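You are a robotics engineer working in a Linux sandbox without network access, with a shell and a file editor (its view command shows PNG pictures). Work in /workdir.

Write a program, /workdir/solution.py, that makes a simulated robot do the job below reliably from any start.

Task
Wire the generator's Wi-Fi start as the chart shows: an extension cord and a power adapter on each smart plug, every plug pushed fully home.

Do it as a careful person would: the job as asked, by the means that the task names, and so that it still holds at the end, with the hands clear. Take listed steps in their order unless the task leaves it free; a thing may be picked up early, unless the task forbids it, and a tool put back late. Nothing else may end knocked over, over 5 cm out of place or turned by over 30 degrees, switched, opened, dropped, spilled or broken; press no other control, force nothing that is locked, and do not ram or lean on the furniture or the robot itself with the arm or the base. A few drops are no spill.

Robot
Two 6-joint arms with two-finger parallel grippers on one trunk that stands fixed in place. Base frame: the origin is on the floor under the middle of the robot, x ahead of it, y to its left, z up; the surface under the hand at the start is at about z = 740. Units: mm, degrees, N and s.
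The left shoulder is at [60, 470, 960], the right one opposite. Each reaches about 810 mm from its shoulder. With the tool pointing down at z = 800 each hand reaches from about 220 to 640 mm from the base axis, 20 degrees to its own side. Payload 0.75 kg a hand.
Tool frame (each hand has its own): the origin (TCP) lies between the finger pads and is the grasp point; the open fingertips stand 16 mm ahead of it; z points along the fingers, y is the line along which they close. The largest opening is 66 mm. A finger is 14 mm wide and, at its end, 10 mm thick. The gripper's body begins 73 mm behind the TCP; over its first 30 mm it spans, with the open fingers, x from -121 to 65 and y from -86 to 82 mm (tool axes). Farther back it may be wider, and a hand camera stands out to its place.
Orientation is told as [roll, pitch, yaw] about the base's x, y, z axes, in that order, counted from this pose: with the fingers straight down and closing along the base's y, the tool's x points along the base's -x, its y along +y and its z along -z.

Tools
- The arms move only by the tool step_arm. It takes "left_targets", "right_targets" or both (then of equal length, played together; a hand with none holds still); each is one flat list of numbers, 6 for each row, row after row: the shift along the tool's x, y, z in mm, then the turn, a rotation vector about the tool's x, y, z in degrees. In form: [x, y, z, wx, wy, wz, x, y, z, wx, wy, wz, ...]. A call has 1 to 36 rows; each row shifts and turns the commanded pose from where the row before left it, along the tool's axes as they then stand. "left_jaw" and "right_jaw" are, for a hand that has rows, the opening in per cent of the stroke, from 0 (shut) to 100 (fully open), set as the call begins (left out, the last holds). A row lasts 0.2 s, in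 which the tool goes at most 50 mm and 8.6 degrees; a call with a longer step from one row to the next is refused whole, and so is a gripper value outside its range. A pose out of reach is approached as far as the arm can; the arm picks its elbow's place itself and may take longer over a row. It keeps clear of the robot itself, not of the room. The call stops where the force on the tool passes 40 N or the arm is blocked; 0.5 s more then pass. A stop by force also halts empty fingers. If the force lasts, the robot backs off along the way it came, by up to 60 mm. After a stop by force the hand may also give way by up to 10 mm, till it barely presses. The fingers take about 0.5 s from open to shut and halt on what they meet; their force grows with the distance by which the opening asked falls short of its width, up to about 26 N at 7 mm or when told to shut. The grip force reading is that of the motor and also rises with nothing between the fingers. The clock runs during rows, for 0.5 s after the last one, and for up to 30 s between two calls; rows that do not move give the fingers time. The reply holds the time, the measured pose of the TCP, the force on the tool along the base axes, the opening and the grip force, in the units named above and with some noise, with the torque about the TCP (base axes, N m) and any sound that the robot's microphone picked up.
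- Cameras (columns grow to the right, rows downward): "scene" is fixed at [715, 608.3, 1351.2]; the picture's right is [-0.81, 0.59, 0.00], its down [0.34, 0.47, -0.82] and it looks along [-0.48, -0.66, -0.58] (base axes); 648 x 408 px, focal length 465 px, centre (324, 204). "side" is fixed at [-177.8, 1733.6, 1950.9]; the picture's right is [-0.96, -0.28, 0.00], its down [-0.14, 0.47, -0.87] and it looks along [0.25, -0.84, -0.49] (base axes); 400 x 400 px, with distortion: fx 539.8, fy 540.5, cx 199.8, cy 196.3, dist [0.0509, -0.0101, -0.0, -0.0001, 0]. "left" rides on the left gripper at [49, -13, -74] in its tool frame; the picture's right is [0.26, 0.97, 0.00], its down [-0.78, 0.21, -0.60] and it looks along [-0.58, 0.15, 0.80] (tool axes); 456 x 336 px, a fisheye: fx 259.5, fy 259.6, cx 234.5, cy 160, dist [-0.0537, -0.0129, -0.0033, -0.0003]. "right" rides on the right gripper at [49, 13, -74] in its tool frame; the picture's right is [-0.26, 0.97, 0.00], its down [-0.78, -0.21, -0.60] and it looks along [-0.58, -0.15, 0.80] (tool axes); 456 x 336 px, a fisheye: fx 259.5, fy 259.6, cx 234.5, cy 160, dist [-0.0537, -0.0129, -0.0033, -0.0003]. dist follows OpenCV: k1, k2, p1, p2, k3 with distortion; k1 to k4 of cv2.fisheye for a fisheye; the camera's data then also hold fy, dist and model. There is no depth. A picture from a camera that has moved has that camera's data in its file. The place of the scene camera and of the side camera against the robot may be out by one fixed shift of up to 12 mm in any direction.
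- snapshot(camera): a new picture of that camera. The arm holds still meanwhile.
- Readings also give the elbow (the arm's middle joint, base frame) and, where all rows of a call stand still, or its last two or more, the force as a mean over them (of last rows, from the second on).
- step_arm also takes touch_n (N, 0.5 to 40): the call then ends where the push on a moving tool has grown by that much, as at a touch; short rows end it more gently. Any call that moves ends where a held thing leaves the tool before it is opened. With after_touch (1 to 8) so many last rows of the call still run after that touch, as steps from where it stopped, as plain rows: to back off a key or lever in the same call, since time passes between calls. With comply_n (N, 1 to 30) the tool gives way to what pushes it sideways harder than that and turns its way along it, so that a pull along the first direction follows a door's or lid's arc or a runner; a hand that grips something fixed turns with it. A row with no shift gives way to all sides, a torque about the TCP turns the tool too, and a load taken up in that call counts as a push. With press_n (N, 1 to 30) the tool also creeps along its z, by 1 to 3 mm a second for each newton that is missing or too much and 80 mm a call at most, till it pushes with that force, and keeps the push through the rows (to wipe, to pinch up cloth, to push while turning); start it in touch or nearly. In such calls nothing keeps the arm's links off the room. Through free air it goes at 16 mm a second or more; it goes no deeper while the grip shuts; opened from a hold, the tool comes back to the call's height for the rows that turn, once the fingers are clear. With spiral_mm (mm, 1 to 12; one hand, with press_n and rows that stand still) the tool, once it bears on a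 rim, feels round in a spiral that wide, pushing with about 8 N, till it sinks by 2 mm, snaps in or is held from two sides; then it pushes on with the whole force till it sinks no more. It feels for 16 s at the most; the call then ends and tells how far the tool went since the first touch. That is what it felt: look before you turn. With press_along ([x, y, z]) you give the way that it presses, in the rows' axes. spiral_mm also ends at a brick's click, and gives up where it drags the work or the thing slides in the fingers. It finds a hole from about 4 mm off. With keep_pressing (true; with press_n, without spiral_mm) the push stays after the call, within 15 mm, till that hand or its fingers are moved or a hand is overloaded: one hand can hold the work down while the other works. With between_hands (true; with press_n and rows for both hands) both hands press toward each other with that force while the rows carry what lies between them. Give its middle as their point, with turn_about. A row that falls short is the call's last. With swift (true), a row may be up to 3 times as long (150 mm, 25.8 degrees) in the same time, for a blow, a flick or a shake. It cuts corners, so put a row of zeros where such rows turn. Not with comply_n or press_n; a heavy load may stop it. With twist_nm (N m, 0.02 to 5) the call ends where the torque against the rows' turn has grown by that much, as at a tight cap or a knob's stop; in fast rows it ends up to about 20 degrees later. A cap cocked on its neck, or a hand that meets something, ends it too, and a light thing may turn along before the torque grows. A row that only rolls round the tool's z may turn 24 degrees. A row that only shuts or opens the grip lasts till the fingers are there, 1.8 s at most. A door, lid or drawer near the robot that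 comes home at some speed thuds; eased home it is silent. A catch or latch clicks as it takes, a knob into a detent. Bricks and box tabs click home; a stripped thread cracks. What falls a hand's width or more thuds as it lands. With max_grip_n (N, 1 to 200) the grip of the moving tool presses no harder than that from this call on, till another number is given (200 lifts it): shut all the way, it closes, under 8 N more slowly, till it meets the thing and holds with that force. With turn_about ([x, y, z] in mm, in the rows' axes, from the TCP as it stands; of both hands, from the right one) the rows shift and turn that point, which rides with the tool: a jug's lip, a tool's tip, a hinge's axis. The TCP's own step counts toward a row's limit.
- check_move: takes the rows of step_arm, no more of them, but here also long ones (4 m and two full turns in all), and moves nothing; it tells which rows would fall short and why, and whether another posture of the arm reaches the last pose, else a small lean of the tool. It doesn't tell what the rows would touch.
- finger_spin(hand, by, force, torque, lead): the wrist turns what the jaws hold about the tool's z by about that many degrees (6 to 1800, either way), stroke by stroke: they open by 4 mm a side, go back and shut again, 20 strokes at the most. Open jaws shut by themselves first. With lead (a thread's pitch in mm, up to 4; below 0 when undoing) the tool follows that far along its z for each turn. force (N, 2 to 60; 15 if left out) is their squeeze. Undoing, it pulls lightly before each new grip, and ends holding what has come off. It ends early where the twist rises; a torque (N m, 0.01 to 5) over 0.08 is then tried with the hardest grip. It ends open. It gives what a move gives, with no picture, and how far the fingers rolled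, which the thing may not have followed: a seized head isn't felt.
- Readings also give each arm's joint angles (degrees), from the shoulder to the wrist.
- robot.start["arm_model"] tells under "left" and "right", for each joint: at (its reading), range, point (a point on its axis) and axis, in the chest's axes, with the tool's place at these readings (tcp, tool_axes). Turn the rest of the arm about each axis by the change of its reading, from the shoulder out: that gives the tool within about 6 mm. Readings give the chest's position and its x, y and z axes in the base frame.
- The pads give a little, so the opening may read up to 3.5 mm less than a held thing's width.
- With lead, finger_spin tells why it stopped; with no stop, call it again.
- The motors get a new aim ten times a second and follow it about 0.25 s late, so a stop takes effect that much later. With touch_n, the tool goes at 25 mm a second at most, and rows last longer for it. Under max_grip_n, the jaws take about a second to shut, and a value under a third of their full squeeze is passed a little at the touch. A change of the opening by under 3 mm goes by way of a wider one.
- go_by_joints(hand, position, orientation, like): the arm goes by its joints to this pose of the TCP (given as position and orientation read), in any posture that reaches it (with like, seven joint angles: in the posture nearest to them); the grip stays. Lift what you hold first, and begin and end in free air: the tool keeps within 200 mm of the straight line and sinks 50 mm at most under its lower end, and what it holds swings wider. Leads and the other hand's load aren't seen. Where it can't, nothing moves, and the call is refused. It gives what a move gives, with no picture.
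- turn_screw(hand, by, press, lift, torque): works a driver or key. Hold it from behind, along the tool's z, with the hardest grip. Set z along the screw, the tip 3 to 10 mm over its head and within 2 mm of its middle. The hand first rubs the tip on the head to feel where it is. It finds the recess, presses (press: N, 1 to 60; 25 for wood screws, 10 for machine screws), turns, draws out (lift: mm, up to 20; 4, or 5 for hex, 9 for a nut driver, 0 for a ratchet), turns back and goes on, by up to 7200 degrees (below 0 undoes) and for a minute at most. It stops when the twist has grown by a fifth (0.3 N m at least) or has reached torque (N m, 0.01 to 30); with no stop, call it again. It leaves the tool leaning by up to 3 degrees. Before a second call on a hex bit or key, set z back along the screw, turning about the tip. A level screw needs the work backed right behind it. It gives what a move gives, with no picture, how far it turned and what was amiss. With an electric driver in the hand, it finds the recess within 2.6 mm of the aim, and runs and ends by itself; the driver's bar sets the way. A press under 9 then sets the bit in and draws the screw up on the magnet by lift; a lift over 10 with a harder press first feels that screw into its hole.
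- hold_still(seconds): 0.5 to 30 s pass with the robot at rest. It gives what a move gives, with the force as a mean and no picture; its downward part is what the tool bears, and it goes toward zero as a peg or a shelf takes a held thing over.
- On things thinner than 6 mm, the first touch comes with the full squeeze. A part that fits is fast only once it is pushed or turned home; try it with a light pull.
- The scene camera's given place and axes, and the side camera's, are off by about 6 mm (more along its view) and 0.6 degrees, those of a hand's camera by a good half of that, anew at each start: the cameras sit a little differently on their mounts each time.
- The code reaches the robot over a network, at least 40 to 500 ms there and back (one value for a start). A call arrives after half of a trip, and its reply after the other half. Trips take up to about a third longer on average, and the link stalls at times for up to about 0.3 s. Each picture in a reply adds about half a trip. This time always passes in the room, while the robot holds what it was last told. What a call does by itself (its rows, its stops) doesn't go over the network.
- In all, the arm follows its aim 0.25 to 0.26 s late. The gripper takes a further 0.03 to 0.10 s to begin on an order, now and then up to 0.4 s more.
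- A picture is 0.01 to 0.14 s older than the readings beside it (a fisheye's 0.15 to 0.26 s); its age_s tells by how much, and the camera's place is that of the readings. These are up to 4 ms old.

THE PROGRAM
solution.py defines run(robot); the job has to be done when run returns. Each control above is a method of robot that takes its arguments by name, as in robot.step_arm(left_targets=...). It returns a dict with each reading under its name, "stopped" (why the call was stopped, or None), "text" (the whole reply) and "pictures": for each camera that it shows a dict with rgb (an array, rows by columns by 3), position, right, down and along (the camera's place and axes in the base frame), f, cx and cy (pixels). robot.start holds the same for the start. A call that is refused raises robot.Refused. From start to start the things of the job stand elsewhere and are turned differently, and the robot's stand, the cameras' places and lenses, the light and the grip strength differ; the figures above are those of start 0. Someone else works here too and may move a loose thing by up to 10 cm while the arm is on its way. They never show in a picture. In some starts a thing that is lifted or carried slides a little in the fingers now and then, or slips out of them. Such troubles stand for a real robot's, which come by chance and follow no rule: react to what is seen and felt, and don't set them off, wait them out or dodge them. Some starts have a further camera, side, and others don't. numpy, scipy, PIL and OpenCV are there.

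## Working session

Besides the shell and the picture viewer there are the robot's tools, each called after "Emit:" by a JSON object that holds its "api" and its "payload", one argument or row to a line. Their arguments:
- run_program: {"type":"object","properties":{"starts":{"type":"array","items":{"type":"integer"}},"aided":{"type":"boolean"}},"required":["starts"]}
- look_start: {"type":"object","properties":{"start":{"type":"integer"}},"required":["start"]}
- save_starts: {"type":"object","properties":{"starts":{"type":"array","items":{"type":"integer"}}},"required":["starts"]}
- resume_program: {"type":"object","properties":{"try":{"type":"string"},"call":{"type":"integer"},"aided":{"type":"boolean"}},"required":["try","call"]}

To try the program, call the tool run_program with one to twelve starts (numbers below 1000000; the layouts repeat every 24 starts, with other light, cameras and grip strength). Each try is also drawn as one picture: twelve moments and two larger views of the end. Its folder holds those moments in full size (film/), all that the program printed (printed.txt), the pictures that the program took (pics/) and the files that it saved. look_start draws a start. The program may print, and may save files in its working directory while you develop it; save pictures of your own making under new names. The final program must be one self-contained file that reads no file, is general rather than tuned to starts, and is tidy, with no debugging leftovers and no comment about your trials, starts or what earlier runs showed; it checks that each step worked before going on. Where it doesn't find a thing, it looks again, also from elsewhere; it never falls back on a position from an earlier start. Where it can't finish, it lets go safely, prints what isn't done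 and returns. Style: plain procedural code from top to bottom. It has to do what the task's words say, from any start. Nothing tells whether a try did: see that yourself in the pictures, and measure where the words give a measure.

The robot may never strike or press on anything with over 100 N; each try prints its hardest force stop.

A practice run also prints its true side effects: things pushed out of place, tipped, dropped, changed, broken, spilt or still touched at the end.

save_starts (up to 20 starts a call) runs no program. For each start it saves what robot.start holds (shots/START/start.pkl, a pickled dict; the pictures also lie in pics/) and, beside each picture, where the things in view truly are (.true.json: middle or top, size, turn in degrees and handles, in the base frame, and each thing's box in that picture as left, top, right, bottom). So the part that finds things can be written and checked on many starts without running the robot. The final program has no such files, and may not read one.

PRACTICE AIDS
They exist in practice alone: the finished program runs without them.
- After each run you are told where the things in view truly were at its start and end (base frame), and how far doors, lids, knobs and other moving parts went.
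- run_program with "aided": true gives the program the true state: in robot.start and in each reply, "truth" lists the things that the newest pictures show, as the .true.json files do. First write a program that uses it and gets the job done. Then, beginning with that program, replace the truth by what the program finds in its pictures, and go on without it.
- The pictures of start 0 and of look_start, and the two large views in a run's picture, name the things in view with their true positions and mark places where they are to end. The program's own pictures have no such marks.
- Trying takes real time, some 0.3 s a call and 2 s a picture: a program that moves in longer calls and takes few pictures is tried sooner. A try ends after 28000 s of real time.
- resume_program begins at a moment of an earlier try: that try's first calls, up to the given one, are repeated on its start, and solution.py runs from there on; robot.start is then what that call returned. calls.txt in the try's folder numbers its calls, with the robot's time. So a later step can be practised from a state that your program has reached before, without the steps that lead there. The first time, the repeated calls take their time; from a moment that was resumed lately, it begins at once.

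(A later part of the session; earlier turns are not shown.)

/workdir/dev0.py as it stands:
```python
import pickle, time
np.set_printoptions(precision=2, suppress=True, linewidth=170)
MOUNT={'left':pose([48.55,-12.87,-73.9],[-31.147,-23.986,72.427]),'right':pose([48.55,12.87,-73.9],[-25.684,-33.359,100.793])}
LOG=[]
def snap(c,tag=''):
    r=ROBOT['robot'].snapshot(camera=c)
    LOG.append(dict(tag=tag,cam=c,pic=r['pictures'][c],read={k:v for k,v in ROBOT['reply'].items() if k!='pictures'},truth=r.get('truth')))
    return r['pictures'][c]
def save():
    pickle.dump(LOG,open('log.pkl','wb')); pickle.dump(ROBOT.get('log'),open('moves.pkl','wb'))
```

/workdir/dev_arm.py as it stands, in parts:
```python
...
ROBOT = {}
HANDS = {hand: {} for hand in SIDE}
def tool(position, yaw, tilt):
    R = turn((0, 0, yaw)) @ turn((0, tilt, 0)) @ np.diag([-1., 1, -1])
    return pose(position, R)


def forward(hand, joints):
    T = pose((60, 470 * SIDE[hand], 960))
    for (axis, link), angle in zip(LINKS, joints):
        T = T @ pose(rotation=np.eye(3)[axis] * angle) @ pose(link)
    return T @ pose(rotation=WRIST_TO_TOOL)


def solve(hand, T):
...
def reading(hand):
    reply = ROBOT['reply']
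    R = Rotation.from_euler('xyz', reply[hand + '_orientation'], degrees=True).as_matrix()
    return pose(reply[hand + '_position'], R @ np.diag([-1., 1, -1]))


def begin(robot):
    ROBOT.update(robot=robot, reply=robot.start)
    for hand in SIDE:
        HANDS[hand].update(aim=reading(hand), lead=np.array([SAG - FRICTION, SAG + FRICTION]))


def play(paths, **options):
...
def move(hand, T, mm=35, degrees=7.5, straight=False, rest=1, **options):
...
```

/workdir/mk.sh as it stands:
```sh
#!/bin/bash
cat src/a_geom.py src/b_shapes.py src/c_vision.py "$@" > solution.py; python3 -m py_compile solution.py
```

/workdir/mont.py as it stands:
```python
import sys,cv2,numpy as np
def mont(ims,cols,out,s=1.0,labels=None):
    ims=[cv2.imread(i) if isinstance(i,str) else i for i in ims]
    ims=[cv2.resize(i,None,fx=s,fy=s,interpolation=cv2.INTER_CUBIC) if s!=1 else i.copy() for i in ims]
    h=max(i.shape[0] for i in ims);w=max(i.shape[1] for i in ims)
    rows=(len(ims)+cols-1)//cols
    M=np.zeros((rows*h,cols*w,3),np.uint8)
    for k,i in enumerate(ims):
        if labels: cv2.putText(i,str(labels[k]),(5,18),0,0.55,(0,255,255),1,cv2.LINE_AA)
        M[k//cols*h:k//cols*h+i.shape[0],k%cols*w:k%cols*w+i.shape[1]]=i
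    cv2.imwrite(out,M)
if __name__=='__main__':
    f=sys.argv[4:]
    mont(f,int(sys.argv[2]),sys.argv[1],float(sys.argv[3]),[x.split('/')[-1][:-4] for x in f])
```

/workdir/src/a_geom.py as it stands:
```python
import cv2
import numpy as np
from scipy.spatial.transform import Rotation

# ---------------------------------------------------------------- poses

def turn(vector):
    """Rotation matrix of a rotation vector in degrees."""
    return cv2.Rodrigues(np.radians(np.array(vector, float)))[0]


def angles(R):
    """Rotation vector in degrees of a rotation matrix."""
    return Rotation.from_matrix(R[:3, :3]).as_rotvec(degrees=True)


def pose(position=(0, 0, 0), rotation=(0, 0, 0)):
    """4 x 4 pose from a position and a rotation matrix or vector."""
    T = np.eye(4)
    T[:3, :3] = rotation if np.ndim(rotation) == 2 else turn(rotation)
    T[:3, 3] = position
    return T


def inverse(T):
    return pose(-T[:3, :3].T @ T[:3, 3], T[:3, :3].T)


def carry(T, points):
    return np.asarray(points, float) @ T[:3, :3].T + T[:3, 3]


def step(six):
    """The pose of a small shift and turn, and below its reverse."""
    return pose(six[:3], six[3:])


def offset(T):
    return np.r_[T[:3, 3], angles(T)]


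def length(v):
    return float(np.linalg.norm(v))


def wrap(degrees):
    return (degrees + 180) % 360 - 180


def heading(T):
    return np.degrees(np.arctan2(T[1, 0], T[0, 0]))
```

Emit:
{"api": "run_program", "payload": {
  "starts": [0,1,2]
}}

```text
start 0: the program ran to its end; ended at 160 s after 75 calls; force stops 2, the hardest at 43 N; side effects: none; picture: runs/007_start0/film.png
truly, at the start (base frame, mm): short orange extension cord middle [344.0, 224.0, 749.0]; short orange cord socket middle [392.0, 80.0, 750.0], turned -149.0 degrees; short orange cord plug middle [452.0, 105.0, 751.0], turned -149.0 degrees; short green extension cord middle [305.0, 222.0, 748.0]; short green cord socket middle [265.0, 74.0, 750.0], turned 175.0 degrees; short green cord plug middle [314.0, 63.0, 753.0], turned 172.0 degrees; adapter lead middle [453.0, -323.0, 743.0]; power adapter middle [432.0, -165.0, 755.0], turned 17.0 degrees; barrel plug middle [493.0, -144.0, 746.0], turned 17.0 degrees; adapter lead middle [246.0, -427.0, 742.0]; power adapter middle [286.0, -256.0, 755.0], turned -24.0 degrees; barrel plug middle [345.0, -279.0, 746.0], turned -24.0 degrees; green taped smart plug middle [419.0, -11.0, 755.0], turned 168.0 degrees; red taped smart plug middle [520.0, -49.0, 755.0], turned -172.0 degrees; wiring chart middle [710.0, -22.0, 873.0], turned -95.0 degrees
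truly, at the end (base frame, mm): short orange extension cord middle [344.0, 224.0, 749.0]; short orange cord socket middle [392.0, 80.0, 750.0], turned -149.0 degrees; short orange cord plug middle [452.0, 105.0, 751.0], turned -149.0 degrees; short green extension cord middle [305.0, 222.0, 748.0]; short green cord socket middle [265.0, 74.0, 750.0], turned 175.0 degrees; short green cord plug middle [314.0, 63.0, 753.0], turned 172.0 degrees; adapter lead middle [440.0, -332.0, 743.0]; power adapter middle [446.0, -199.0, 755.0], turned -36.0 degrees; barrel plug middle [493.0, -143.0, 746.0], turned 18.0 degrees; adapter lead middle [246.0, -427.0, 742.0]; power adapter middle [286.0, -256.0, 755.0], turned -24.0 degrees; barrel plug middle [345.0, -279.0, 746.0], turned -24.0 degrees; red taped smart plug middle [578.0, -180.0, 755.0], turned -136.0 degrees; green taped smart plug middle [419.0, -11.0, 755.0], turned 168.0 degrees; wiring chart middle [722.0, -23.0, 873.0], turned -93.0 degrees
EXT ['stops so far: 7, the hardest at 43 N']
2 err [-0.17  0.42  1.28] dq [ 0.29  0.66 -0.36 -0.61  0.46  1.02] e [-0.06 -0.26  0.1  -0.15 -0.27  1.34]
   TEXT ['stops so far: 7, the hardest at 43 N']
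2 err [ 0.65  0.48 -0.24] dq [ 0.11 -0.18  0.32  0.13  0.16 -0.15] e [ 0.    0.11 -0.19  0.22 -0.05 -0.31]
   TEXT ['stops so far: 7, the hardest at 43 N']
2 err [-0.45 -0.64 -0.29] dq [-0.   -0.07  0.07 -0.62 -0.32  0.66] e [-0.09 -0.06 -0.02  0.89 -0.29 -0.88]
   TEXT ['stops so far: 7, the hardest at 43 N']
2 err [1.27 1.3  0.53] dq [-0.28 -0.16 -0.08 -0.13 -0.42 -0.26] e [-0.3  -0.05 -0.28 -0.53 -0.86  0.73]
   TEXT ['stops so far: 7, the hardest at 43 N']
2 err [0.11 0.12 0.87] dq [ 0.09  0.27 -0.33  0.28  0.    0.02] e [-0.07 -0.16  0.05 -0.24 -0.18  1.68]
   TEXT ['stops so far: 7, the hardest at 43 N']
2 err [-0.44  2.13 -0.14] dq [-0.33 -0.15 -0.22  1.87 -0.57 -2.48] e [-0.13 -0.07 -0.26  0.76 -1.08  0.35]
   TEXT ['stops so far: 7, the hardest at 43 N']
0.7 err [ 0.42 -0.25  0.56] dq [ 0.05  0.09 -0.02 -0.38 -0.03  0.49] e [-0.2  -0.11  0.03 -0.59 -0.31  0.76]
   TEXT ['stops so far: 7, the hardest at 43 N']
0.7 err [ 0.38 -0.22  0.25] dq [ 0.1  -0.01 -0.02  0.61  0.09 -0.44] e [-0.12 -0.05 -0.06  0.18 -0.21  0.15]
   TEXT ['stops so far: 7, the hardest at 43 N']
0.7 err [-0.33 -0.72  0.04] dq [ 0.04 -0.03  0.03  0.41  0.03 -0.41] e [-0.04 -0.07  0.01  1.06 -0.07 -1.48]
   TEXT ['stops so far: 7, the hardest at 43 N']
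0.7 err [0.62 0.58 0.25] dq [ 0.02  0.05 -0.08  0.06 -0.   -0.17] e [-0.05  0.02 -0.11 -0.36 -0.16  0.98]
   TEXT ['stops so far: 7, the hardest at 43 N']
0.7 err [0.52 0.   0.66] dq [ 0.06  0.09 -0.02 -0.2   0.16  0.22] e [-0.14 -0.09  0.04 -0.98 -0.17  2.01]
   TEXT ['stops so far: 7, the hardest at 43 N']
0.7 err [ 0.5  -0.82  0.76] dq [ 0.13  0.13 -0.13  0.44  0.02 -0.3 ] e [-0.13 -0.12  0.02  0.24 -0.07 -0.13]
   TEXT ['stops so far: 7, the hardest at 43 N']
0.7 err [-0.09  0.11  0.84] dq [-0.05  0.2  -0.06 -0.55  0.13  0.5 ] e [ 0.03 -0.14  0.02  0.56 -0.03  0.3 ]
   TEXT ['stops so far: 7, the hardest at 43 N']
0.7 err [-0.81 -0.83  0.54] dq [ 0.06 -0.09  0.05  0.2  -0.07 -0.15] e [-0.26 -0.28  0.13  0.74 -0.64 -1.1 ]
   TEXT ['stops so far: 7, the hardest at 43 N']
0.7 err [ 0.86 -0.02  0.58] dq [ 0.02  0.01 -0.02  0.27  0.01 -0.28] e [-0.13 -0.05 -0.14  0.31 -0.22 -0.32]
   TEXT ['stops so far: 7, the hardest at 43 N']
0.7 err [ 0.19  0.75 -0.02] dq [-0.09 -0.01 -0.11  0.65 -0.15 -0.77] e [-0.07 -0.   -0.24  1.38 -0.47 -0.79]

start 1: the program ran to its end; ended at 153 s after 75 calls; force stops 0; side effects: none; picture: runs/007_start1/film.png
truly, at the start (base frame, mm): short orange extension cord middle [447.0, 188.0, 744.0]; short orange cord socket middle [376.0, 49.0, 750.0], turned 171.0 degrees; short orange cord plug middle [434.0, 32.0, 750.0], turned 171.0 degrees; short green extension cord middle [377.0, 364.0, 745.0]; short green cord socket middle [342.0, 216.0, 750.0], turned 178.0 degrees; short green cord plug middle [402.0, 206.0, 750.0], turned 178.0 degrees; adapter lead middle [625.0, -274.0, 753.0]; power adapter middle [479.0, -191.0, 755.0], turned 36.0 degrees; barrel plug middle [530.0, -151.0, 746.0], turned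 36.0 degrees; adapter lead middle [437.0, -318.0, 743.0]; power adapter middle [337.0, -174.0, 755.0], turned 24.0 degrees; barrel plug middle [394.0, -146.0, 746.0], turned 24.0 degrees; green taped smart plug middle [442.0, -55.0, 755.0], turned 176.0 degrees; red taped smart plug middle [529.0, -1.0, 755.0], turned 177.0 degrees
truly, at the end (base frame, mm): short orange extension cord middle [447.0, 188.0, 744.0]; short orange cord socket middle [376.0, 49.0, 750.0], turned 171.0 degrees; short orange cord plug middle [434.0, 32.0, 750.0], turned 171.0 degrees; short green extension cord middle [377.0, 364.0, 745.0]; short green cord socket middle [342.0, 216.0, 750.0], turned 178.0 degrees; short green cord plug middle [402.0, 206.0, 750.0], turned 178.0 degrees; adapter lead middle [646.0, -332.0, 746.0]; power adapter middle [536.0, -370.0, 755.0], turned 7.0 degrees; barrel plug middle [530.0, -151.0, 746.0], turned 36.0 degrees; adapter lead middle [437.0, -318.0, 743.0]; power adapter middle [337.0, -174.0, 755.0], turned 24.0 degrees; barrel plug middle [394.0, -146.0, 746.0], turned 24.0 degrees; green taped smart plug middle [510.0, -278.0, 755.0], turned -134.0 degrees; red taped smart plug middle [529.0, -1.0, 755.0], turned 177.0 degrees; wiring chart middle [763.0, -27.0, 873.0], turned -71.0 degrees
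 0.38 -0.07 -0.11  0.76]
6 err [-0.98  2.97 -1.14] dq [ 0.09  0.43 -0.89  3.51 -0.53 -3.48] e [ 0.16  0.04 -0.18  0.66 -0.68 -0.47]
6 err [-3.21  1.66 -0.8 ] dq [-0.14 -0.04  0.6  -1.88 -0.27  1.66] e [ 0.27 -0.23  0.24  1.17 -0.43 -0.45]
6 err [ 0.12 -0.7   0.16] dq [-0.09  0.43 -1.17  2.08  0.29 -1.4 ] e [-0.17 -0.11 -0.11  0.95 -0.35 -0.72]
2 err [-2.16 -0.85 -1.87] dq [-0.03  0.    0.4  -1.47  0.25  1.47] e [ 0.03  0.02  0.2   0.79 -0.12 -0.04]
2 err [-2.34  0.96  0.7 ] dq [ 0.37 -0.07  0.35 -0.72  0.29  0.96] e [ 0.3  -0.32  0.2   1.27 -0.02 -0.56]
2 err [-1.54 -1.37 -1.22] dq [-0.15  0.11  0.25 -1.19  0.06  1.31] e [ 0.03  0.03  0.21  0.42  0.17 -0.17]
2 err [0.36 2.18 1.14] dq [-0.26 -0.05 -0.21  0.04 -0.48 -0.34] e [ 0.08 -0.17 -0.37  1.6  -0.54 -1.11]
2 err [-0.27  2.42  0.98] dq [ 0.3   0.66 -0.27 -0.83  0.43  1.25] e [ 0.28 -0.1  -0.07  0.15 -0.02  0.53]
2 err [-4.45 -0.02  0.26] dq [ 0.1  -0.19  0.32  0.07  0.16 -0.1 ] e [ 0.35 -0.5   0.57  1.46  0.02 -0.97]
2 err [-4.05  1.76 -0.79] dq [ 0.   -0.11  0.09 -0.2  -0.37  0.26] e [ 0.27 -0.33  0.47  0.56 -0.52  0.11]
2 err [-0.43  2.3   1.93] dq [-0.28 -0.16 -0.1   0.16 -0.43 -0.55] e [ 0.18 -0.33 -0.12  1.15 -0.33 -0.76]
2 err [-0.69  0.92  0.77] dq [ 0.1   0.28 -0.3   0.15  0.03  0.17] e [ 0.18 -0.17 -0.21  2.13 -0.07 -1.23]
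2 err [0.56 2.73 2.76] dq [-0.32 -0.13 -0.27  1.78 -0.37 -2.37] e [ 0.14 -0.36 -0.42  2.21 -0.4  -1.79]
0.7 err [-2.68  3.75 -0.24] dq [ 0.05  0.08  0.   -0.21 -0.06  0.33] e [ 0.31 -0.22 -0.01  1.72 -0.7  -1.02]
0.7 err [-2.72  0.78 -1.75] dq [ 0.1  -0.   -0.02  0.33  0.14 -0.16] e [ 0.28  0.04 -0.02  2.25  0.01 -1.68]
0.7 err [-3.23  2.18 -1.16] dq [ 0.05 -0.02  0.02  0.25  0.07 -0.25] e [ 0.51 -0.02  0.    2.1   0.15 -1.64]
0.7 err [-1.08  2.58  0.45] dq [ 0.02  0.05 -0.08  0.03  0.   -0.14] e [ 0.35 -0.07 -0.25  1.84  0.02 -1.74]
0.7 err [-0.88  1.7   0.16] dq [ 0.06  0.09 -0.01 -0.35  0.12  0.36] e [ 0.23 -0.05 -0.02  0.37 -0.02  0.  ]
0.7 err [-1.2   1.28 -0.14] dq [ 0.13  0.14 -0.12  0.25  0.07 -0.09] e [ 0.17 -0.06 -0.14  1.72 -0.08 -1.46]
0.7 err [-0.29 -0.79 -0.26] dq [-0.05  0.2  -0.03 -0.6   0.04  0.55] e [-0.    0.01  0.    0.44  0.17 -0.15]
0.7 err [-3.01  1.27  0.54] dq [ 0.06 -0.1   0.04  0.28 -0.03 -0.23] e [ 0.13 -0.42  0.1   2.8  -0.4  -2.59]
0.7 err [-1.94  0.08 -0.92] dq [ 0.02  0.02 -0.02  0.14  0.04 -0.14] e [ 0.12 -0.04  0.05  1.44  0.03 -1.03]
0.7 err [-1.51  0.75 -1.22] dq [-0.09  0.   -0.11  0.54 -0.05 -0.65] e [-0.13 -0.04 -0.03  1.81 -0.63 -1.42]

start 2: the program ran to its end; ended at 163 s after 75 calls; force stops 0; side effects: none; picture: runs/007_start2/film.png
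truly, at the start (base frame, mm): short orange extension cord middle [518.0, 210.0, 744.0]; short orange cord socket middle [453.0, 93.0, 750.0], turned 140.0 degrees; short orange cord plug middle [494.0, 49.0, 750.0], turned 140.0 degrees; short green extension cord middle [289.0, 232.0, 745.0]; short green cord socket middle [294.0, 80.0, 750.0], turned -167.0 degrees; short green cord plug middle [355.0, 86.0, 750.0], turned -167.0 degrees; adapter lead middle [451.0, -388.0, 743.0]; power adapter middle [461.0, -213.0, 755.0], turned -14.0 degrees; barrel plug middle [524.0, -226.0, 746.0], turned -14.0 degrees; adapter lead middle [315.0, -476.0, 743.0]; power adapter middle [320.0, -301.0, 755.0], turned -12.0 degrees; barrel plug middle [383.0, -312.0, 746.0], turned -12.0 degrees; green taped smart plug middle [410.0, -43.0, 755.0], turned -164.0 degrees; red taped smart plug middle [530.0, -61.0, 755.0], turned -170.0 degrees
truly, at the end (base frame, mm): short orange extension cord middle [518.0, 210.0, 744.0]; short orange cord socket middle [453.0, 93.0, 750.0], turned 140.0 degrees; short orange cord plug middle [494.0, 49.0, 750.0], turned 140.0 degrees; short green extension cord middle [289.0, 232.0, 745.0]; short green cord socket middle [294.0, 80.0, 750.0], turned -167.0 degrees; short green cord plug middle [355.0, 86.0, 750.0], turned -167.0 degrees; adapter lead middle [440.0, -404.0, 743.0]; power adapter middle [466.0, -277.0, 755.0], turned -64.0 degrees; barrel plug middle [524.0, -226.0, 746.0], turned -14.0 degrees; adapter lead middle [315.0, -476.0, 743.0]; power adapter middle [320.0, -301.0, 755.0], turned -12.0 degrees; barrel plug middle [383.0, -312.0, 746.0], turned -12.0 degrees; red taped smart plug middle [554.0, -88.0, 755.0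], turned -118.0 degrees; green taped smart plug middle [437.0, -78.0, 766.0], turned -164.0 degrees; wiring chart middle [747.0, -88.0, 873.0], turned -75.0 degrees
 1.1  -0.07 -0.75]
6 err [-1.18 -0.03 -0.54] dq [ 0.11  0.45 -0.9   3.62 -0.43 -3.57] e [ 0.1  -0.07 -0.18  2.22 -0.15 -1.97]
6 err [-1.41 -0.24  0.5 ] dq [-0.15 -0.06  0.61 -1.76 -0.34  1.55] e [-0.02 -0.32 -0.    1.95 -0.39 -1.89]
6 err [-0.68 -2.   -0.94] dq [-0.05  0.47 -1.2   1.93  0.4  -1.23] e [-0.24 -0.04 -0.05  1.43 -0.26 -1.47]
2 err [-2.06 -1.95 -1.87] dq [-0.05 -0.01  0.4  -1.51  0.18  1.5 ] e [-0.09 -0.    0.11  1.56 -0.1  -1.34]
2 err [-1.54 -0.94  0.4 ] dq [ 0.35 -0.1   0.39 -0.8   0.23  1.02] e [ 0.12 -0.21  0.02  1.93  0.22 -1.54]
2 err [-2.24 -2.27 -2.92] dq [-0.16  0.1   0.24 -1.16 -0.01  1.27] e [-0.12  0.16  0.12  1.28 -0.06 -1.1 ]
2 err [-0.04 -0.82 -0.46] dq [-0.25 -0.05 -0.23  0.28 -0.46 -0.56] e [-0.29 -0.08 -0.25  1.87 -0.6  -1.84]
2 err [-0.07 -0.58 -2.12] dq [ 0.3   0.63 -0.24 -1.    0.36  1.41] e [ 0.04  0.37 -0.32  1.23  0.2  -0.69]
2 err [-1.35 -1.22 -1.14] dq [ 0.08 -0.19  0.32 -0.05  0.16  0.  ] e [-0.01  0.03  0.02  1.24  0.09 -1.38]
2 err [-1.65 -1.04 -0.99] dq [ 0.   -0.12  0.09  0.04 -0.38  0.04] e [ 0.06 -0.    0.05  1.34  0.16 -0.32]
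2 err [-0.23 -0.1  -0.47] dq [-0.25 -0.15 -0.13  0.4  -0.39 -0.77] e [-0.11 -0.01 -0.19  1.44 -0.31 -1.37]
2 err [-0.49 -0.98 -2.03] dq [ 0.11  0.27 -0.29  0.15  0.05  0.17] e [-0.05  0.27 -0.16  0.91  0.08 -0.02]
2 err [ 0.26 -0.57 -1.04] dq [-0.29 -0.09 -0.32  1.81 -0.2  -2.38] e [-0.12  0.17 -0.41  1.97 -0.06 -1.91]
0.7 err [-1.18  0.15 -3.84] dq [ 0.05  0.07  0.01 -0.13 -0.07  0.26] e [-0.08  0.44 -0.07  0.4  -0.39 -0.02]
0.7 err [-1.62 -1.72 -1.25] dq [ 0.1   0.   -0.01  0.2   0.15 -0.04] e [-0.08  0.02 -0.1   2.27  0.15 -2.08]
0.7 err [-1.23 -1.42 -0.56] dq [ 0.04 -0.02  0.03  0.17  0.08 -0.17] e [ 0.01  0.   -0.09  1.72  0.36 -1.6 ]
0.7 err [ 0.02 -0.22 -1.45] dq [ 0.02  0.05 -0.08  0.04  0.   -0.15] e [-0.1   0.22 -0.31  1.41 -0.09 -1.5 ]
0.7 err [-1.68 -1.3  -3.44] dq [ 0.05  0.09 -0.   -0.36  0.09  0.37] e [-0.09  0.37 -0.03  0.88 -0.01 -0.44]
0.7 err [ 1.1  -0.72 -2.94] dq [ 0.13  0.13 -0.1   0.2   0.09 -0.04] e [-0.09  0.63 -0.55  0.82  0.2  -0.87]
0.7 err [ 1.51 -1.29 -2.36] dq [-0.05  0.2  -0.06 -0.52  0.02  0.47] e [-0.19  0.54 -0.5   0.51  0.14 -0.35]
0.7 err [-1.71 -0.03 -1.66] dq [ 0.06 -0.1   0.06  0.25 -0.03 -0.2 ] e [ 0.    0.09 -0.02  1.34 -0.08 -1.54]
0.7 err [-0.64 -0.42  0.18] dq [ 0.02  0.02 -0.02  0.1   0.05 -0.1 ] e [-0.01 -0.08 -0.06  1.11  0.12 -0.93]
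0.7 err [ 0.09 -1.25 -0.42] dq [-0.07  0.01 -0.13  0.49 -0.   -0.59] e [-0.22  0.04 -0.29  1.79  0.03 -1.63]
```

```bash
cd /workdir; cat > an2.py <<'EOF'
import pickle,numpy as np,sys
np.set_printoptions(precision=2,suppress=True,linewidth=170)
import cv2
ims=[]
for s in (0,1,2):
    L=pickle.load(open(f'runs/007_start{s}/moves.pkl','rb'))[1:38]
    A=np.array([l[1:] for l in L])
    got=A[:,2]-A[:,0]; lead=A[:,3]; want=A[:,1]-A[:,0]
    for j in range(6):
        up=got[:,j]>.05; dn=got[:,j]<-.05
        print(s,j,'up %.2f sd %.2f  dn %.2f sd %.2f'%(np.median(lead[up,j]),lead[up,j].std(),np.median(lead[dn,j]),lead[dn,j].std()))
        im=np.full((260,300,3),255,np.uint8)
        cv2.line(im,(150,0),(150,260),(200,200,200));cv2.line(im,(0,130),(300,130),(200,200,200))
        for k,(g,l) in enumerate(zip(got[:,j],lead[:,j])):
            cv2.circle(im,(int(150+60*np.arcsinh(g*3)*.8),int(130-l*70)),2,(0,0,255) if k<7 else (255,0,0),-1)
        ims.append(im)
from mont import mont
mont(ims,6,'v/a.png')
EOF
python3 an2.py; head -40 runs/007_start1/printed.txt | cut -c1-150
```

```text
0 0 up 0.23 sd 0.11  dn -0.14 sd 0.08
0 1 up 0.52 sd 0.20  dn -1.65 sd 0.27
0 2 up 0.54 sd 0.15  dn -0.19 sd 0.30
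0 3 up 0.42 sd 0.39  dn 0.42 sd 0.27
0 4 up 0.17 sd 0.22  dn -0.23 sd 0.18
0 5 up -0.07 sd 0.35  dn -0.17 sd 0.32
1 0 up 0.16 sd 0.08  dn -0.12 sd 0.08
1 1 up 0.58 sd 0.55  dn -1.64 sd 0.25
1 2 up 0.51 sd 0.18  dn -0.17 sd 0.35
1 3 up 0.22 sd 0.26  dn 0.00 sd 0.26
1 4 up -0.08 sd 0.27  dn -0.30 sd 0.27
1 5 up -0.06 sd 0.31  dn -0.32 sd 0.21
2 0 up 0.24 sd 0.08  dn -0.09 sd 0.13
2 1 up 0.30 sd 0.64  dn -1.90 sd 0.29
2 2 up 0.73 sd 0.09  dn 0.02 sd 0.43
2 3 up 0.48 sd 0.33  dn 0.40 sd 0.27
2 4 up -0.27 sd 0.40  dn -0.44 sd 0.10
2 5 up -0.44 sd 0.30  dn -0.50 sd 0.32
20 err [-1.07 -0.17 -4.49] dq [ 0.9  -0.65  1.01  2.19 -3.72 -0.33] e [ 0.06  0.54 -0.2  -0.22  0.21  0.14]
20 err [ 0.42  0.06 -2.69] dq [ 0.05 -0.64 -0.52 -1.67  3.94  1.98] e [ 0.04  0.36 -0.17 -0.26 -0.12  0.08]
20 err [-0.34 -1.28 -3.13] dq [-0.78 -0.27  2.33  2.52 -0.63 -5.04] e [ 0.02  0.12  0.42  0.1  -0.55 -0.03]
20 err [ 0.1  -1.87 -4.3 ] dq [-0.17 -1.86  2.72  4.66 -2.69 -1.91] e [ 0.02  0.24  0.33 -0.33 -0.58  0.26]
20 err [ 0.4  -1.88 -1.94] dq [ 0.92 -4.3   6.87 -0.42 -2.01 -1.69] e [-0.13  0.14  0.01 -0.55  0.13 -0.05]
20 err [ 0.68 -0.32 -2.56] dq [ -5.44   9.47 -17.37  -2.35  13.23   1.95] e [-0.07  0.48 -0.47 -0.32  0.34  0.56]
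6 err [-0.69 -2.68 -4.69] dq [-0.22 -0.8   1.1  -0.77  0.13 -0.2 ] e [-0.16  0.46 -0.05 -0.4   0.43 -0.1 ]
6 err [-0.35 -0.47 -2.35] dq [-0.3  -0.32  0.71  0.3  -0.08 -0.95] e [ 0.01  0.27 -0.08 -0.18  0.06  0.03]
6 err [ 0.8   1.95 -1.43] dq [ 0.14  0.18 -0.46  0.27 -0.44 -0.24] e [ 0.14  0.33 -0.29  0.12 -0.37 -0.15]
6 err [ 0.6  -0.82 -0.33] dq [-0.37 -0.27 -0.53 -1.49  0.96  0.9 ] e [-0.19  0.28 -0.5  -0.18  0.77  0.25]
6 err [-1.59 -0.56 -3.63] dq [ 0.2   0.16  0.5   0.33 -1.29 -0.64] e [ 0.06  0.23  0.33  0.21 -0.27 -0.24]
6 err [ 2.37 -0.58 -0.88] dq [-0.05  1.03 -0.37  1.47 -0.47 -1.55] e [-0.2   0.38 -0.61 -0.31  0.35  0.29]
6 err [ 0.46 -0.45 -1.19] dq [ 0.37  0.09 -0.45 -0.38  0.63 -0.14] e [-0.07  0.27 -0.33 -0.23  0.34 -0.13]
6 err [-0.41  0.07 -1.24] dq [ 0.13 -0.36 -0.31 -1.68  0.75  0.85] e [-0.06  0.35 -0.42  0.01  0.6   0.1 ]
6 err [0.08 0.7  0.66] dq [-0.08  0.89 -1.14  0.21  0.19  0.19] e [-0.01  0.1  -0.3   0.06  0.32  0.41]
6 err [ 1.91  0.69 -1.57] dq [-0.28  0.4  -0.47  0.76 -0.08 -2.05] e [-0.09  0.5  -0.63 -0.01  0.14 -0.08]
2 err [ 0.96  0.56 -1.52] dq [ 0.04  0.21 -0.1  -0.09 -0.02  0.21] e [ 0.08  0.23 -0.21 -0.27 -0.3   0.09]
2 err [0.15 0.21 0.47] dq [ 0.11 -0.03 -0.33 -0.42  0.33  0.24] e [ 0.08  0.1  -0.46 -0.63  0.44  0.48]
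2 err [ 0.64 -0.97 -1.09] dq [-0.15  0.38 -0.59 -0.15  0.28  0.23] e [-0.12  0.27 -0.37 -0.28  0.45  0.32]
2 err [-0.84 -0.32 -1.56] dq [ 0.03  0.17 -0.24 -0.27  0.17  0.37] e [-0.02  0.13  0.12  0.21  0.01 -0.21]
2 err [-0.09 -1.61 -3.5 ] dq [-0.44  0.38  0.1   0.95 -0.12 -1.41] e [-0.12  0.31  0.09  0.   -0.05  0.05]
2 err [-0.83 -1.19 -2.41] dq [ 0.2  -0.07  0.32  0.02 -0.39  0.14] e [-0.04  0.11  0.27  0.06 -0.13  0.6 ]
2 err [-0.42 -1.43 -1.29] dq [ 0.12 -0.09  0.19 -0.07 -0.29 -0.09] e [-0.09 -0.01  0.28  0.03 -0.06 -0.7 ]
2 err [-0.21  0.32 -0.41] dq [-0.18  0.16 -0.02  0.13  0.27 -0.31] e [ 0.05  0.19 -0.36 -0.31  0.35  0.19]
2 err [ 0.2  -0.2  -0.13] dq [-0.12  0.1  -0.11  0.09  0.15 -0.38] e [-0.05 -0.04  0.15  0.2  -0.16 -0.19]
2 err [ 1.72 -1.71 -1.96] dq [-0.07  0.11  0.01 -0.08 -0.22  0.26] e [-0.2   0.22 -0.09 -0.17 -0.1   0.1 ]
0.7 err [-0.02 -1.27 -1.72] dq [ 0.02  0.04  0.15  0.18 -0.17 -0.21] e [-0.03 -0.03  0.39 -0.04 -0.44  0.03]
0.7 err [-2.04 -0.1  -0.39] dq [-0.02 -0.05  0.09  0.21  0.   -0.17] e [ 0.03  0.03  0.05  0.12  0.42 -0.03]
0.7 err [ 0.44 -0.05 -0.07] dq [ 0.01 -0.03  0.07  0.02 -0.03 -0.01] e [-0.   -0.02  0.06 -0.   -0.18  0.05]
0.7 err [-0.01  0.46  0.14] dq [ 0.08 -0.08  0.23  0.12 -0.25  0.01] e [ 0.04  0.11 -0.28 -0.19  0.25  0.59]
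0.7 err [ 0.5   0.13 -0.72] dq [-0.07  0.18 -0.24  0.09  0.27 -0.17] e [-0.1   0.26 -0.29  0.2   0.25 -0.15]
0.7 err [-1.18 -0.34 -2.96] dq [ 0.03  0.04  0.04  0.01 -0.07  0.06] e [ 0.05  0.23  0.18  0.14 -0.2   0.29]
0.7 err [-0.2  -0.18 -1.62] dq [-0.12 -0.13  0.29  0.16 -0.18 -0.27] e [ 0.02  0.13  0.09  0.05 -0.21  0.12]
0.7 err [1.37 1.04 1.15] dq [-0.07 -0.02 -0.15 -0.16  0.32  0.16] e [ 0.02  0.08 -0.43 -0.2   0.11  0.65]
0.7 err [-0.02 -0.69 -2.08] dq [ 0.01  0.1  -0.1  -0.06  0.14  0.02] e [-0.04  0.38 -0.4  -0.34  0.41  0.35]
0.7 err [0.29 0.07 0.2 ] dq [-0.03 -0.01  0.03 -0.01 -0.04 -0.11] e [ 0.06  0.01 -0.17 -0.37  0.07  0.3 ]
20 err [-2.25  0.53 -2.97] dq [-0.28  0.08  1.57 -7.39  1.72  8.06] e [ 0.06  0.11  0.17  0.43 -0.4  -0.11]
20 err [-2.8   0.61 -3.58] dq [ -0.36   0.92   0.78 -10.58   2.31   9.49] e [ 0.23  0.14  0.09  1.59 -0.43 -0.94]
20 err [-3.86  1.57 -2.33] dq [  0.02  -3.52   1.12   9.81  -0.99 -15.24] e [ 0.24 -0.18  0.36  1.06 -0.55 -0.68]
20 err [-0.45  2.85  0.32] dq [ 0.79  6.27 -5.22 -1.7   2.65  4.1 ] e [ 0.32 -0.04 -0.22  1.03 -0.24 -0.95]
```

View /workdir/v/a.png

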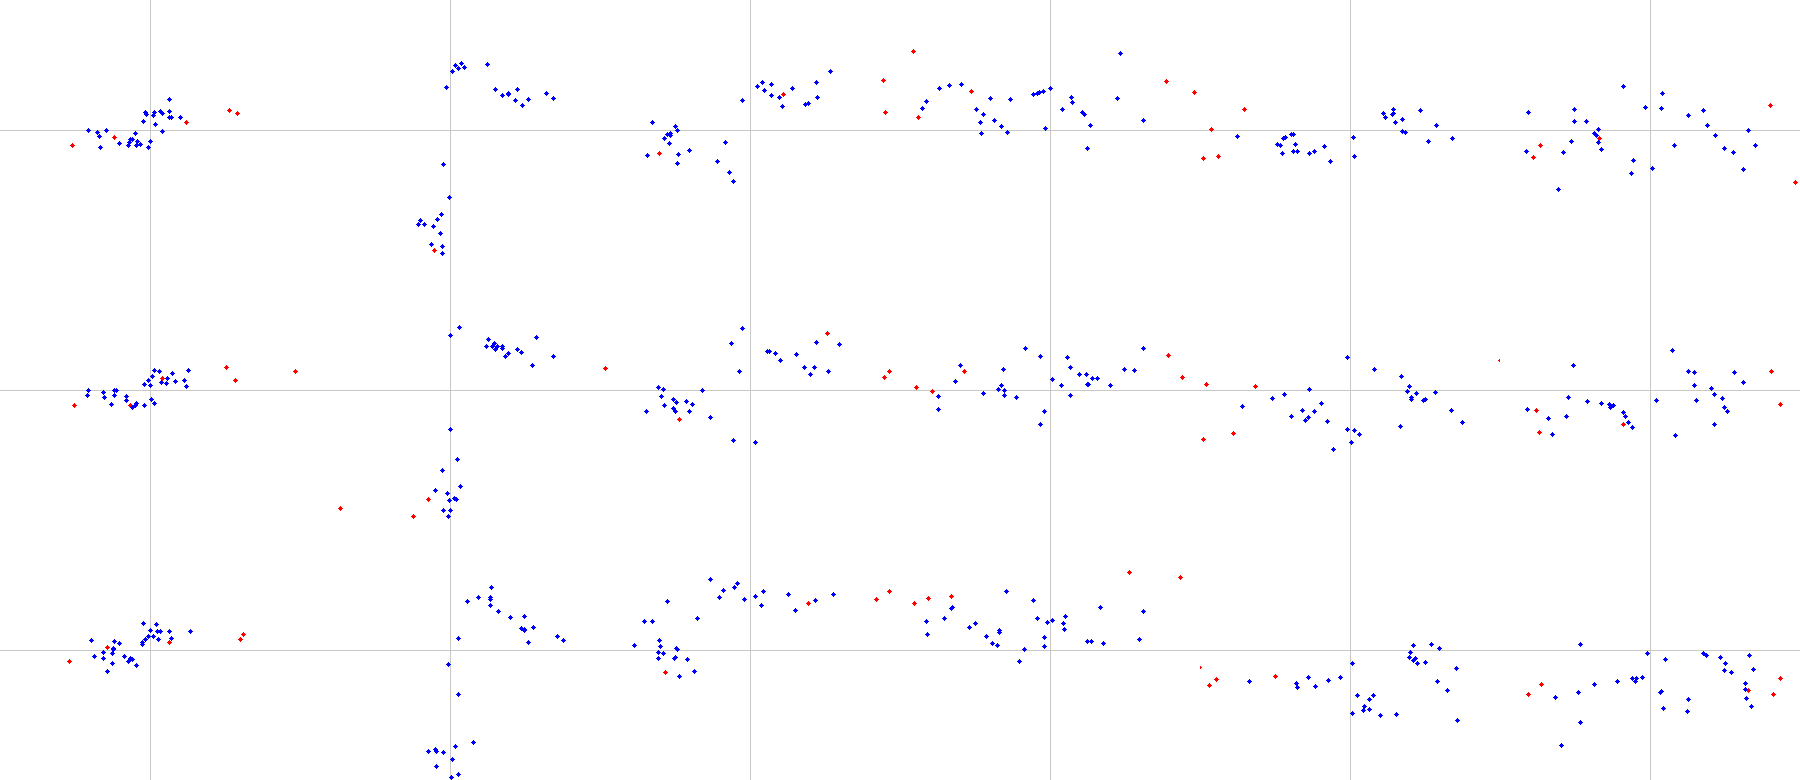

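```bash
cd /workdir; cat > e5.py <<'EOF'
def run(robot):
    begin(robot)
    move('left',tool((330,400,1000),0,0))
    move('right',tool((400,-30,850),-90,33))
    q0=solve('right',HANDS['right']['aim']); D=[]
    for k in range(6):
        ROBOT['reply']=robot.hold_still(seconds=.5 if k<5 else 10); D.append((q0,solve('right',reading('right')),ROBOT['reply']['right_joint angles'],reading('right')))
    S=np.array([.04,.12,.08,.05,.05,.05])
    for t in list(range(0,22))+list(range(22,-22,-1))+list(range(-22,10)):
        q=q0+S*t
        T=forward('right',q); play({'right':[T]})
        D.append((q,solve('right',reading('right')),ROBOT['reply']['right_joint angles'],reading('right')))
    pickle.dump(D,open('D.pkl','wb'))
EOF
./mk.sh dev_arm.py dev0.py e5.py
```

```text
(no output)
```

Emit:
{"api": "run_program", "payload": {
  "starts": [0,2]
}}

```text
start 0: the program ran to its end; ended at 100 s after 106 calls; force stops 0; side effects: none; picture: runs/008_start0/film.png
truly, at the start (base frame, mm): short orange extension cord middle [344.0, 224.0, 749.0]; short orange cord socket middle [392.0, 80.0, 750.0], turned -149.0 degrees; short orange cord plug middle [452.0, 105.0, 751.0], turned -149.0 degrees; short green extension cord middle [305.0, 222.0, 748.0]; short green cord socket middle [265.0, 74.0, 750.0], turned 175.0 degrees; short green cord plug middle [314.0, 63.0, 753.0], turned 172.0 degrees; adapter lead middle [453.0, -323.0, 743.0]; power adapter middle [432.0, -165.0, 755.0], turned 17.0 degrees; barrel plug middle [493.0, -144.0, 746.0], turned 17.0 degrees; adapter lead middle [246.0, -427.0, 742.0]; power adapter middle [286.0, -256.0, 755.0], turned -24.0 degrees; barrel plug middle [345.0, -279.0, 746.0], turned -24.0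 degrees; green taped smart plug middle [419.0, -11.0, 755.0], turned 168.0 degrees; red taped smart plug middle [520.0, -49.0, 755.0], turned -172.0 degrees; wiring chart middle [710.0, -22.0, 873.0], turned -95.0 degrees
truly, at the end (base frame, mm): short orange extension cord middle [344.0, 224.0, 749.0]; short orange cord socket middle [392.0, 80.0, 750.0], turned -149.0 degrees; short orange cord plug middle [452.0, 105.0, 751.0], turned -149.0 degrees; short green extension cord middle [305.0, 222.0, 748.0]; short green cord socket middle [265.0, 74.0, 750.0], turned 175.0 degrees; short green cord plug middle [314.0, 63.0, 753.0], turned 172.0 degrees; adapter lead middle [453.0, -323.0, 743.0]; power adapter middle [432.0, -165.0, 755.0], turned 17.0 degrees; barrel plug middle [493.0, -144.0, 746.0], turned 17.0 degrees; adapter lead middle [246.0, -427.0, 742.0]; power adapter middle [286.0, -256.0, 755.0], turned -24.0 degrees; barrel plug middle [345.0, -279.0, 746.0], turned -24.0 degrees; green taped smart plug middle [419.0, -11.0, 755.0], turned 168.0 degrees; red taped smart plug middle [520.0, -49.0, 755.0], turned -172.0 degrees; wiring chart middle [710.0, -22.0, 873.0], turned -95.0 degrees

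start 2: the program ran to its end; ended at 117 s after 106 calls; force stops 0; side effects: none; picture: runs/008_start2/film.png
truly, at the start (base frame, mm): short orange extension cord middle [518.0, 210.0, 744.0]; short orange cord socket middle [453.0, 93.0, 750.0], turned 140.0 degrees; short orange cord plug middle [494.0, 49.0, 750.0], turned 140.0 degrees; short green extension cord middle [289.0, 232.0, 745.0]; short green cord socket middle [294.0, 80.0, 750.0], turned -167.0 degrees; short green cord plug middle [355.0, 86.0, 750.0], turned -167.0 degrees; adapter lead middle [451.0, -388.0, 743.0]; power adapter middle [461.0, -213.0, 755.0], turned -14.0 degrees; barrel plug middle [524.0, -226.0, 746.0], turned -14.0 degrees; adapter lead middle [315.0, -476.0, 743.0]; power adapter middle [320.0, -301.0, 755.0], turned -12.0 degrees; barrel plug middle [383.0, -312.0, 746.0], turned -12.0 degrees; green taped smart plug middle [410.0, -43.0, 755.0], turned -164.0 degrees; red taped smart plug middle [530.0, -61.0, 755.0], turned -170.0 degrees
truly, at the end (base frame, mm): short orange extension cord middle [518.0, 210.0, 744.0]; short orange cord socket middle [453.0, 93.0, 750.0], turned 140.0 degrees; short orange cord plug middle [494.0, 49.0, 750.0], turned 140.0 degrees; short green extension cord middle [289.0, 232.0, 745.0]; short green cord socket middle [294.0, 80.0, 750.0], turned -167.0 degrees; short green cord plug middle [355.0, 86.0, 750.0], turned -167.0 degrees; adapter lead middle [451.0, -388.0, 743.0]; power adapter middle [461.0, -213.0, 755.0], turned -14.0 degrees; barrel plug middle [524.0, -226.0, 746.0], turned -14.0 degrees; adapter lead middle [315.0, -476.0, 743.0]; power adapter middle [320.0, -301.0, 755.0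], turned -12.0 degrees; barrel plug middle [383.0, -312.0, 746.0], turned -12.0 degrees; green taped smart plug middle [410.0, -43.0, 755.0], turned -164.0 degrees; red taped smart plug middle [530.0, -61.0, 755.0], turned -170.0 degrees; wiring chart middle [747.0, -88.0, 873.0], turned -75.0 degrees
```

```bash
cd /workdir; cat > an3.py <<'EOF'
import pickle,numpy as np,sys
np.set_printoptions(precision=2,suppress=True,linewidth=170)
import cv2
ims=[]
for s in (0,2):
    D=pickle.load(open(f'runs/008_start{s}/D.pkl','rb'))
    C=np.array([d[0] for d in D]);Q=np.array([d[1] for d in D]);J=np.array([d[2] for d in D]);J=np.c_[J[:,0],J[:,1],J[:,3]-90,J[:,4:]]
    print(Q[:6]-C[0]);print(J[:6]-C[0]);print(np.array([d[3][:3,3] for d in D[:6]]))
    for j in range(6):
        im=np.full((400,300,3),255,np.uint8);sc=[150,60,80,120,120,120][j]
        for k in range(len(C)):
            for A,c in((C,(0,0,0)),(J,(0,180,0)),(Q,(0,0,255))):
                cv2.circle(im,(int(5+k*2.8),int(200-(A[k,j]-C[0,j])*sc)),1,c,-1)
        ims.append(im)
from mont import mont
mont(ims,6,'v/a.png')
EOF
python3 an3.py
```

```text
[[-0.27 -0.22 -0.57 -0.88  0.39  0.22]
 [-0.26 -0.23 -0.49 -0.85  0.34  0.17]
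 [-0.25 -0.21 -0.46 -0.81  0.3   0.14]
 [-0.23 -0.23 -0.39 -0.81  0.19  0.21]
 [-0.2  -0.18 -0.45 -0.97  0.22  0.37]
 [-0.17  0.02 -0.39 -0.83  0.22  0.19]]
[[-0.24 -0.13 -0.64 -0.79  0.29  0.14]
 [-0.24 -0.13 -0.64 -0.79  0.29  0.14]
 [-0.24 -0.13 -0.54 -0.79  0.29  0.14]
 [-0.24 -0.03 -0.54 -0.79  0.29  0.14]
 [-0.24 -0.03 -0.54 -0.79  0.29  0.14]
 [-0.14  0.07 -0.44 -0.79  0.19  0.14]]
[[400.3 -32.4 843.1]
 [400.1 -32.5 842.9]
 [400.  -32.5 842.6]
 [399.9 -32.5 842.4]
 [399.9 -32.5 842.1]
 [399.  -32.6 840. ]]
[[-0.25 -0.13  0.14 -0.5   0.43  0.27]
 [-0.19 -0.17  0.15 -0.6   0.34  0.4 ]
 [-0.22 -0.14  0.13 -0.43  0.31  0.25]
 [-0.18 -0.15  0.14 -0.5   0.2   0.34]
 [-0.2  -0.14  0.09 -0.52  0.24  0.35]
 [-0.16  0.02 -0.18 -0.64  0.27  0.42]]
[[-0.24 -0.13  0.16 -0.39  0.29  0.24]
 [-0.24 -0.03  0.06 -0.49  0.29  0.24]
 [-0.24 -0.03  0.06 -0.49  0.29  0.24]
 [-0.24 -0.03 -0.04 -0.49  0.29  0.24]
 [-0.24 -0.03 -0.04 -0.49  0.29  0.24]
 [-0.14  0.17 -0.24 -0.49  0.19  0.24]]
[[401.6 -29.8 845.5]
 [401.6 -29.5 845.8]
 [401.8 -29.3 845.8]
 [401.9 -29.1 845.9]
 [402.1 -29.1 846. ]
 [402.7 -28.3 845.9]]
```

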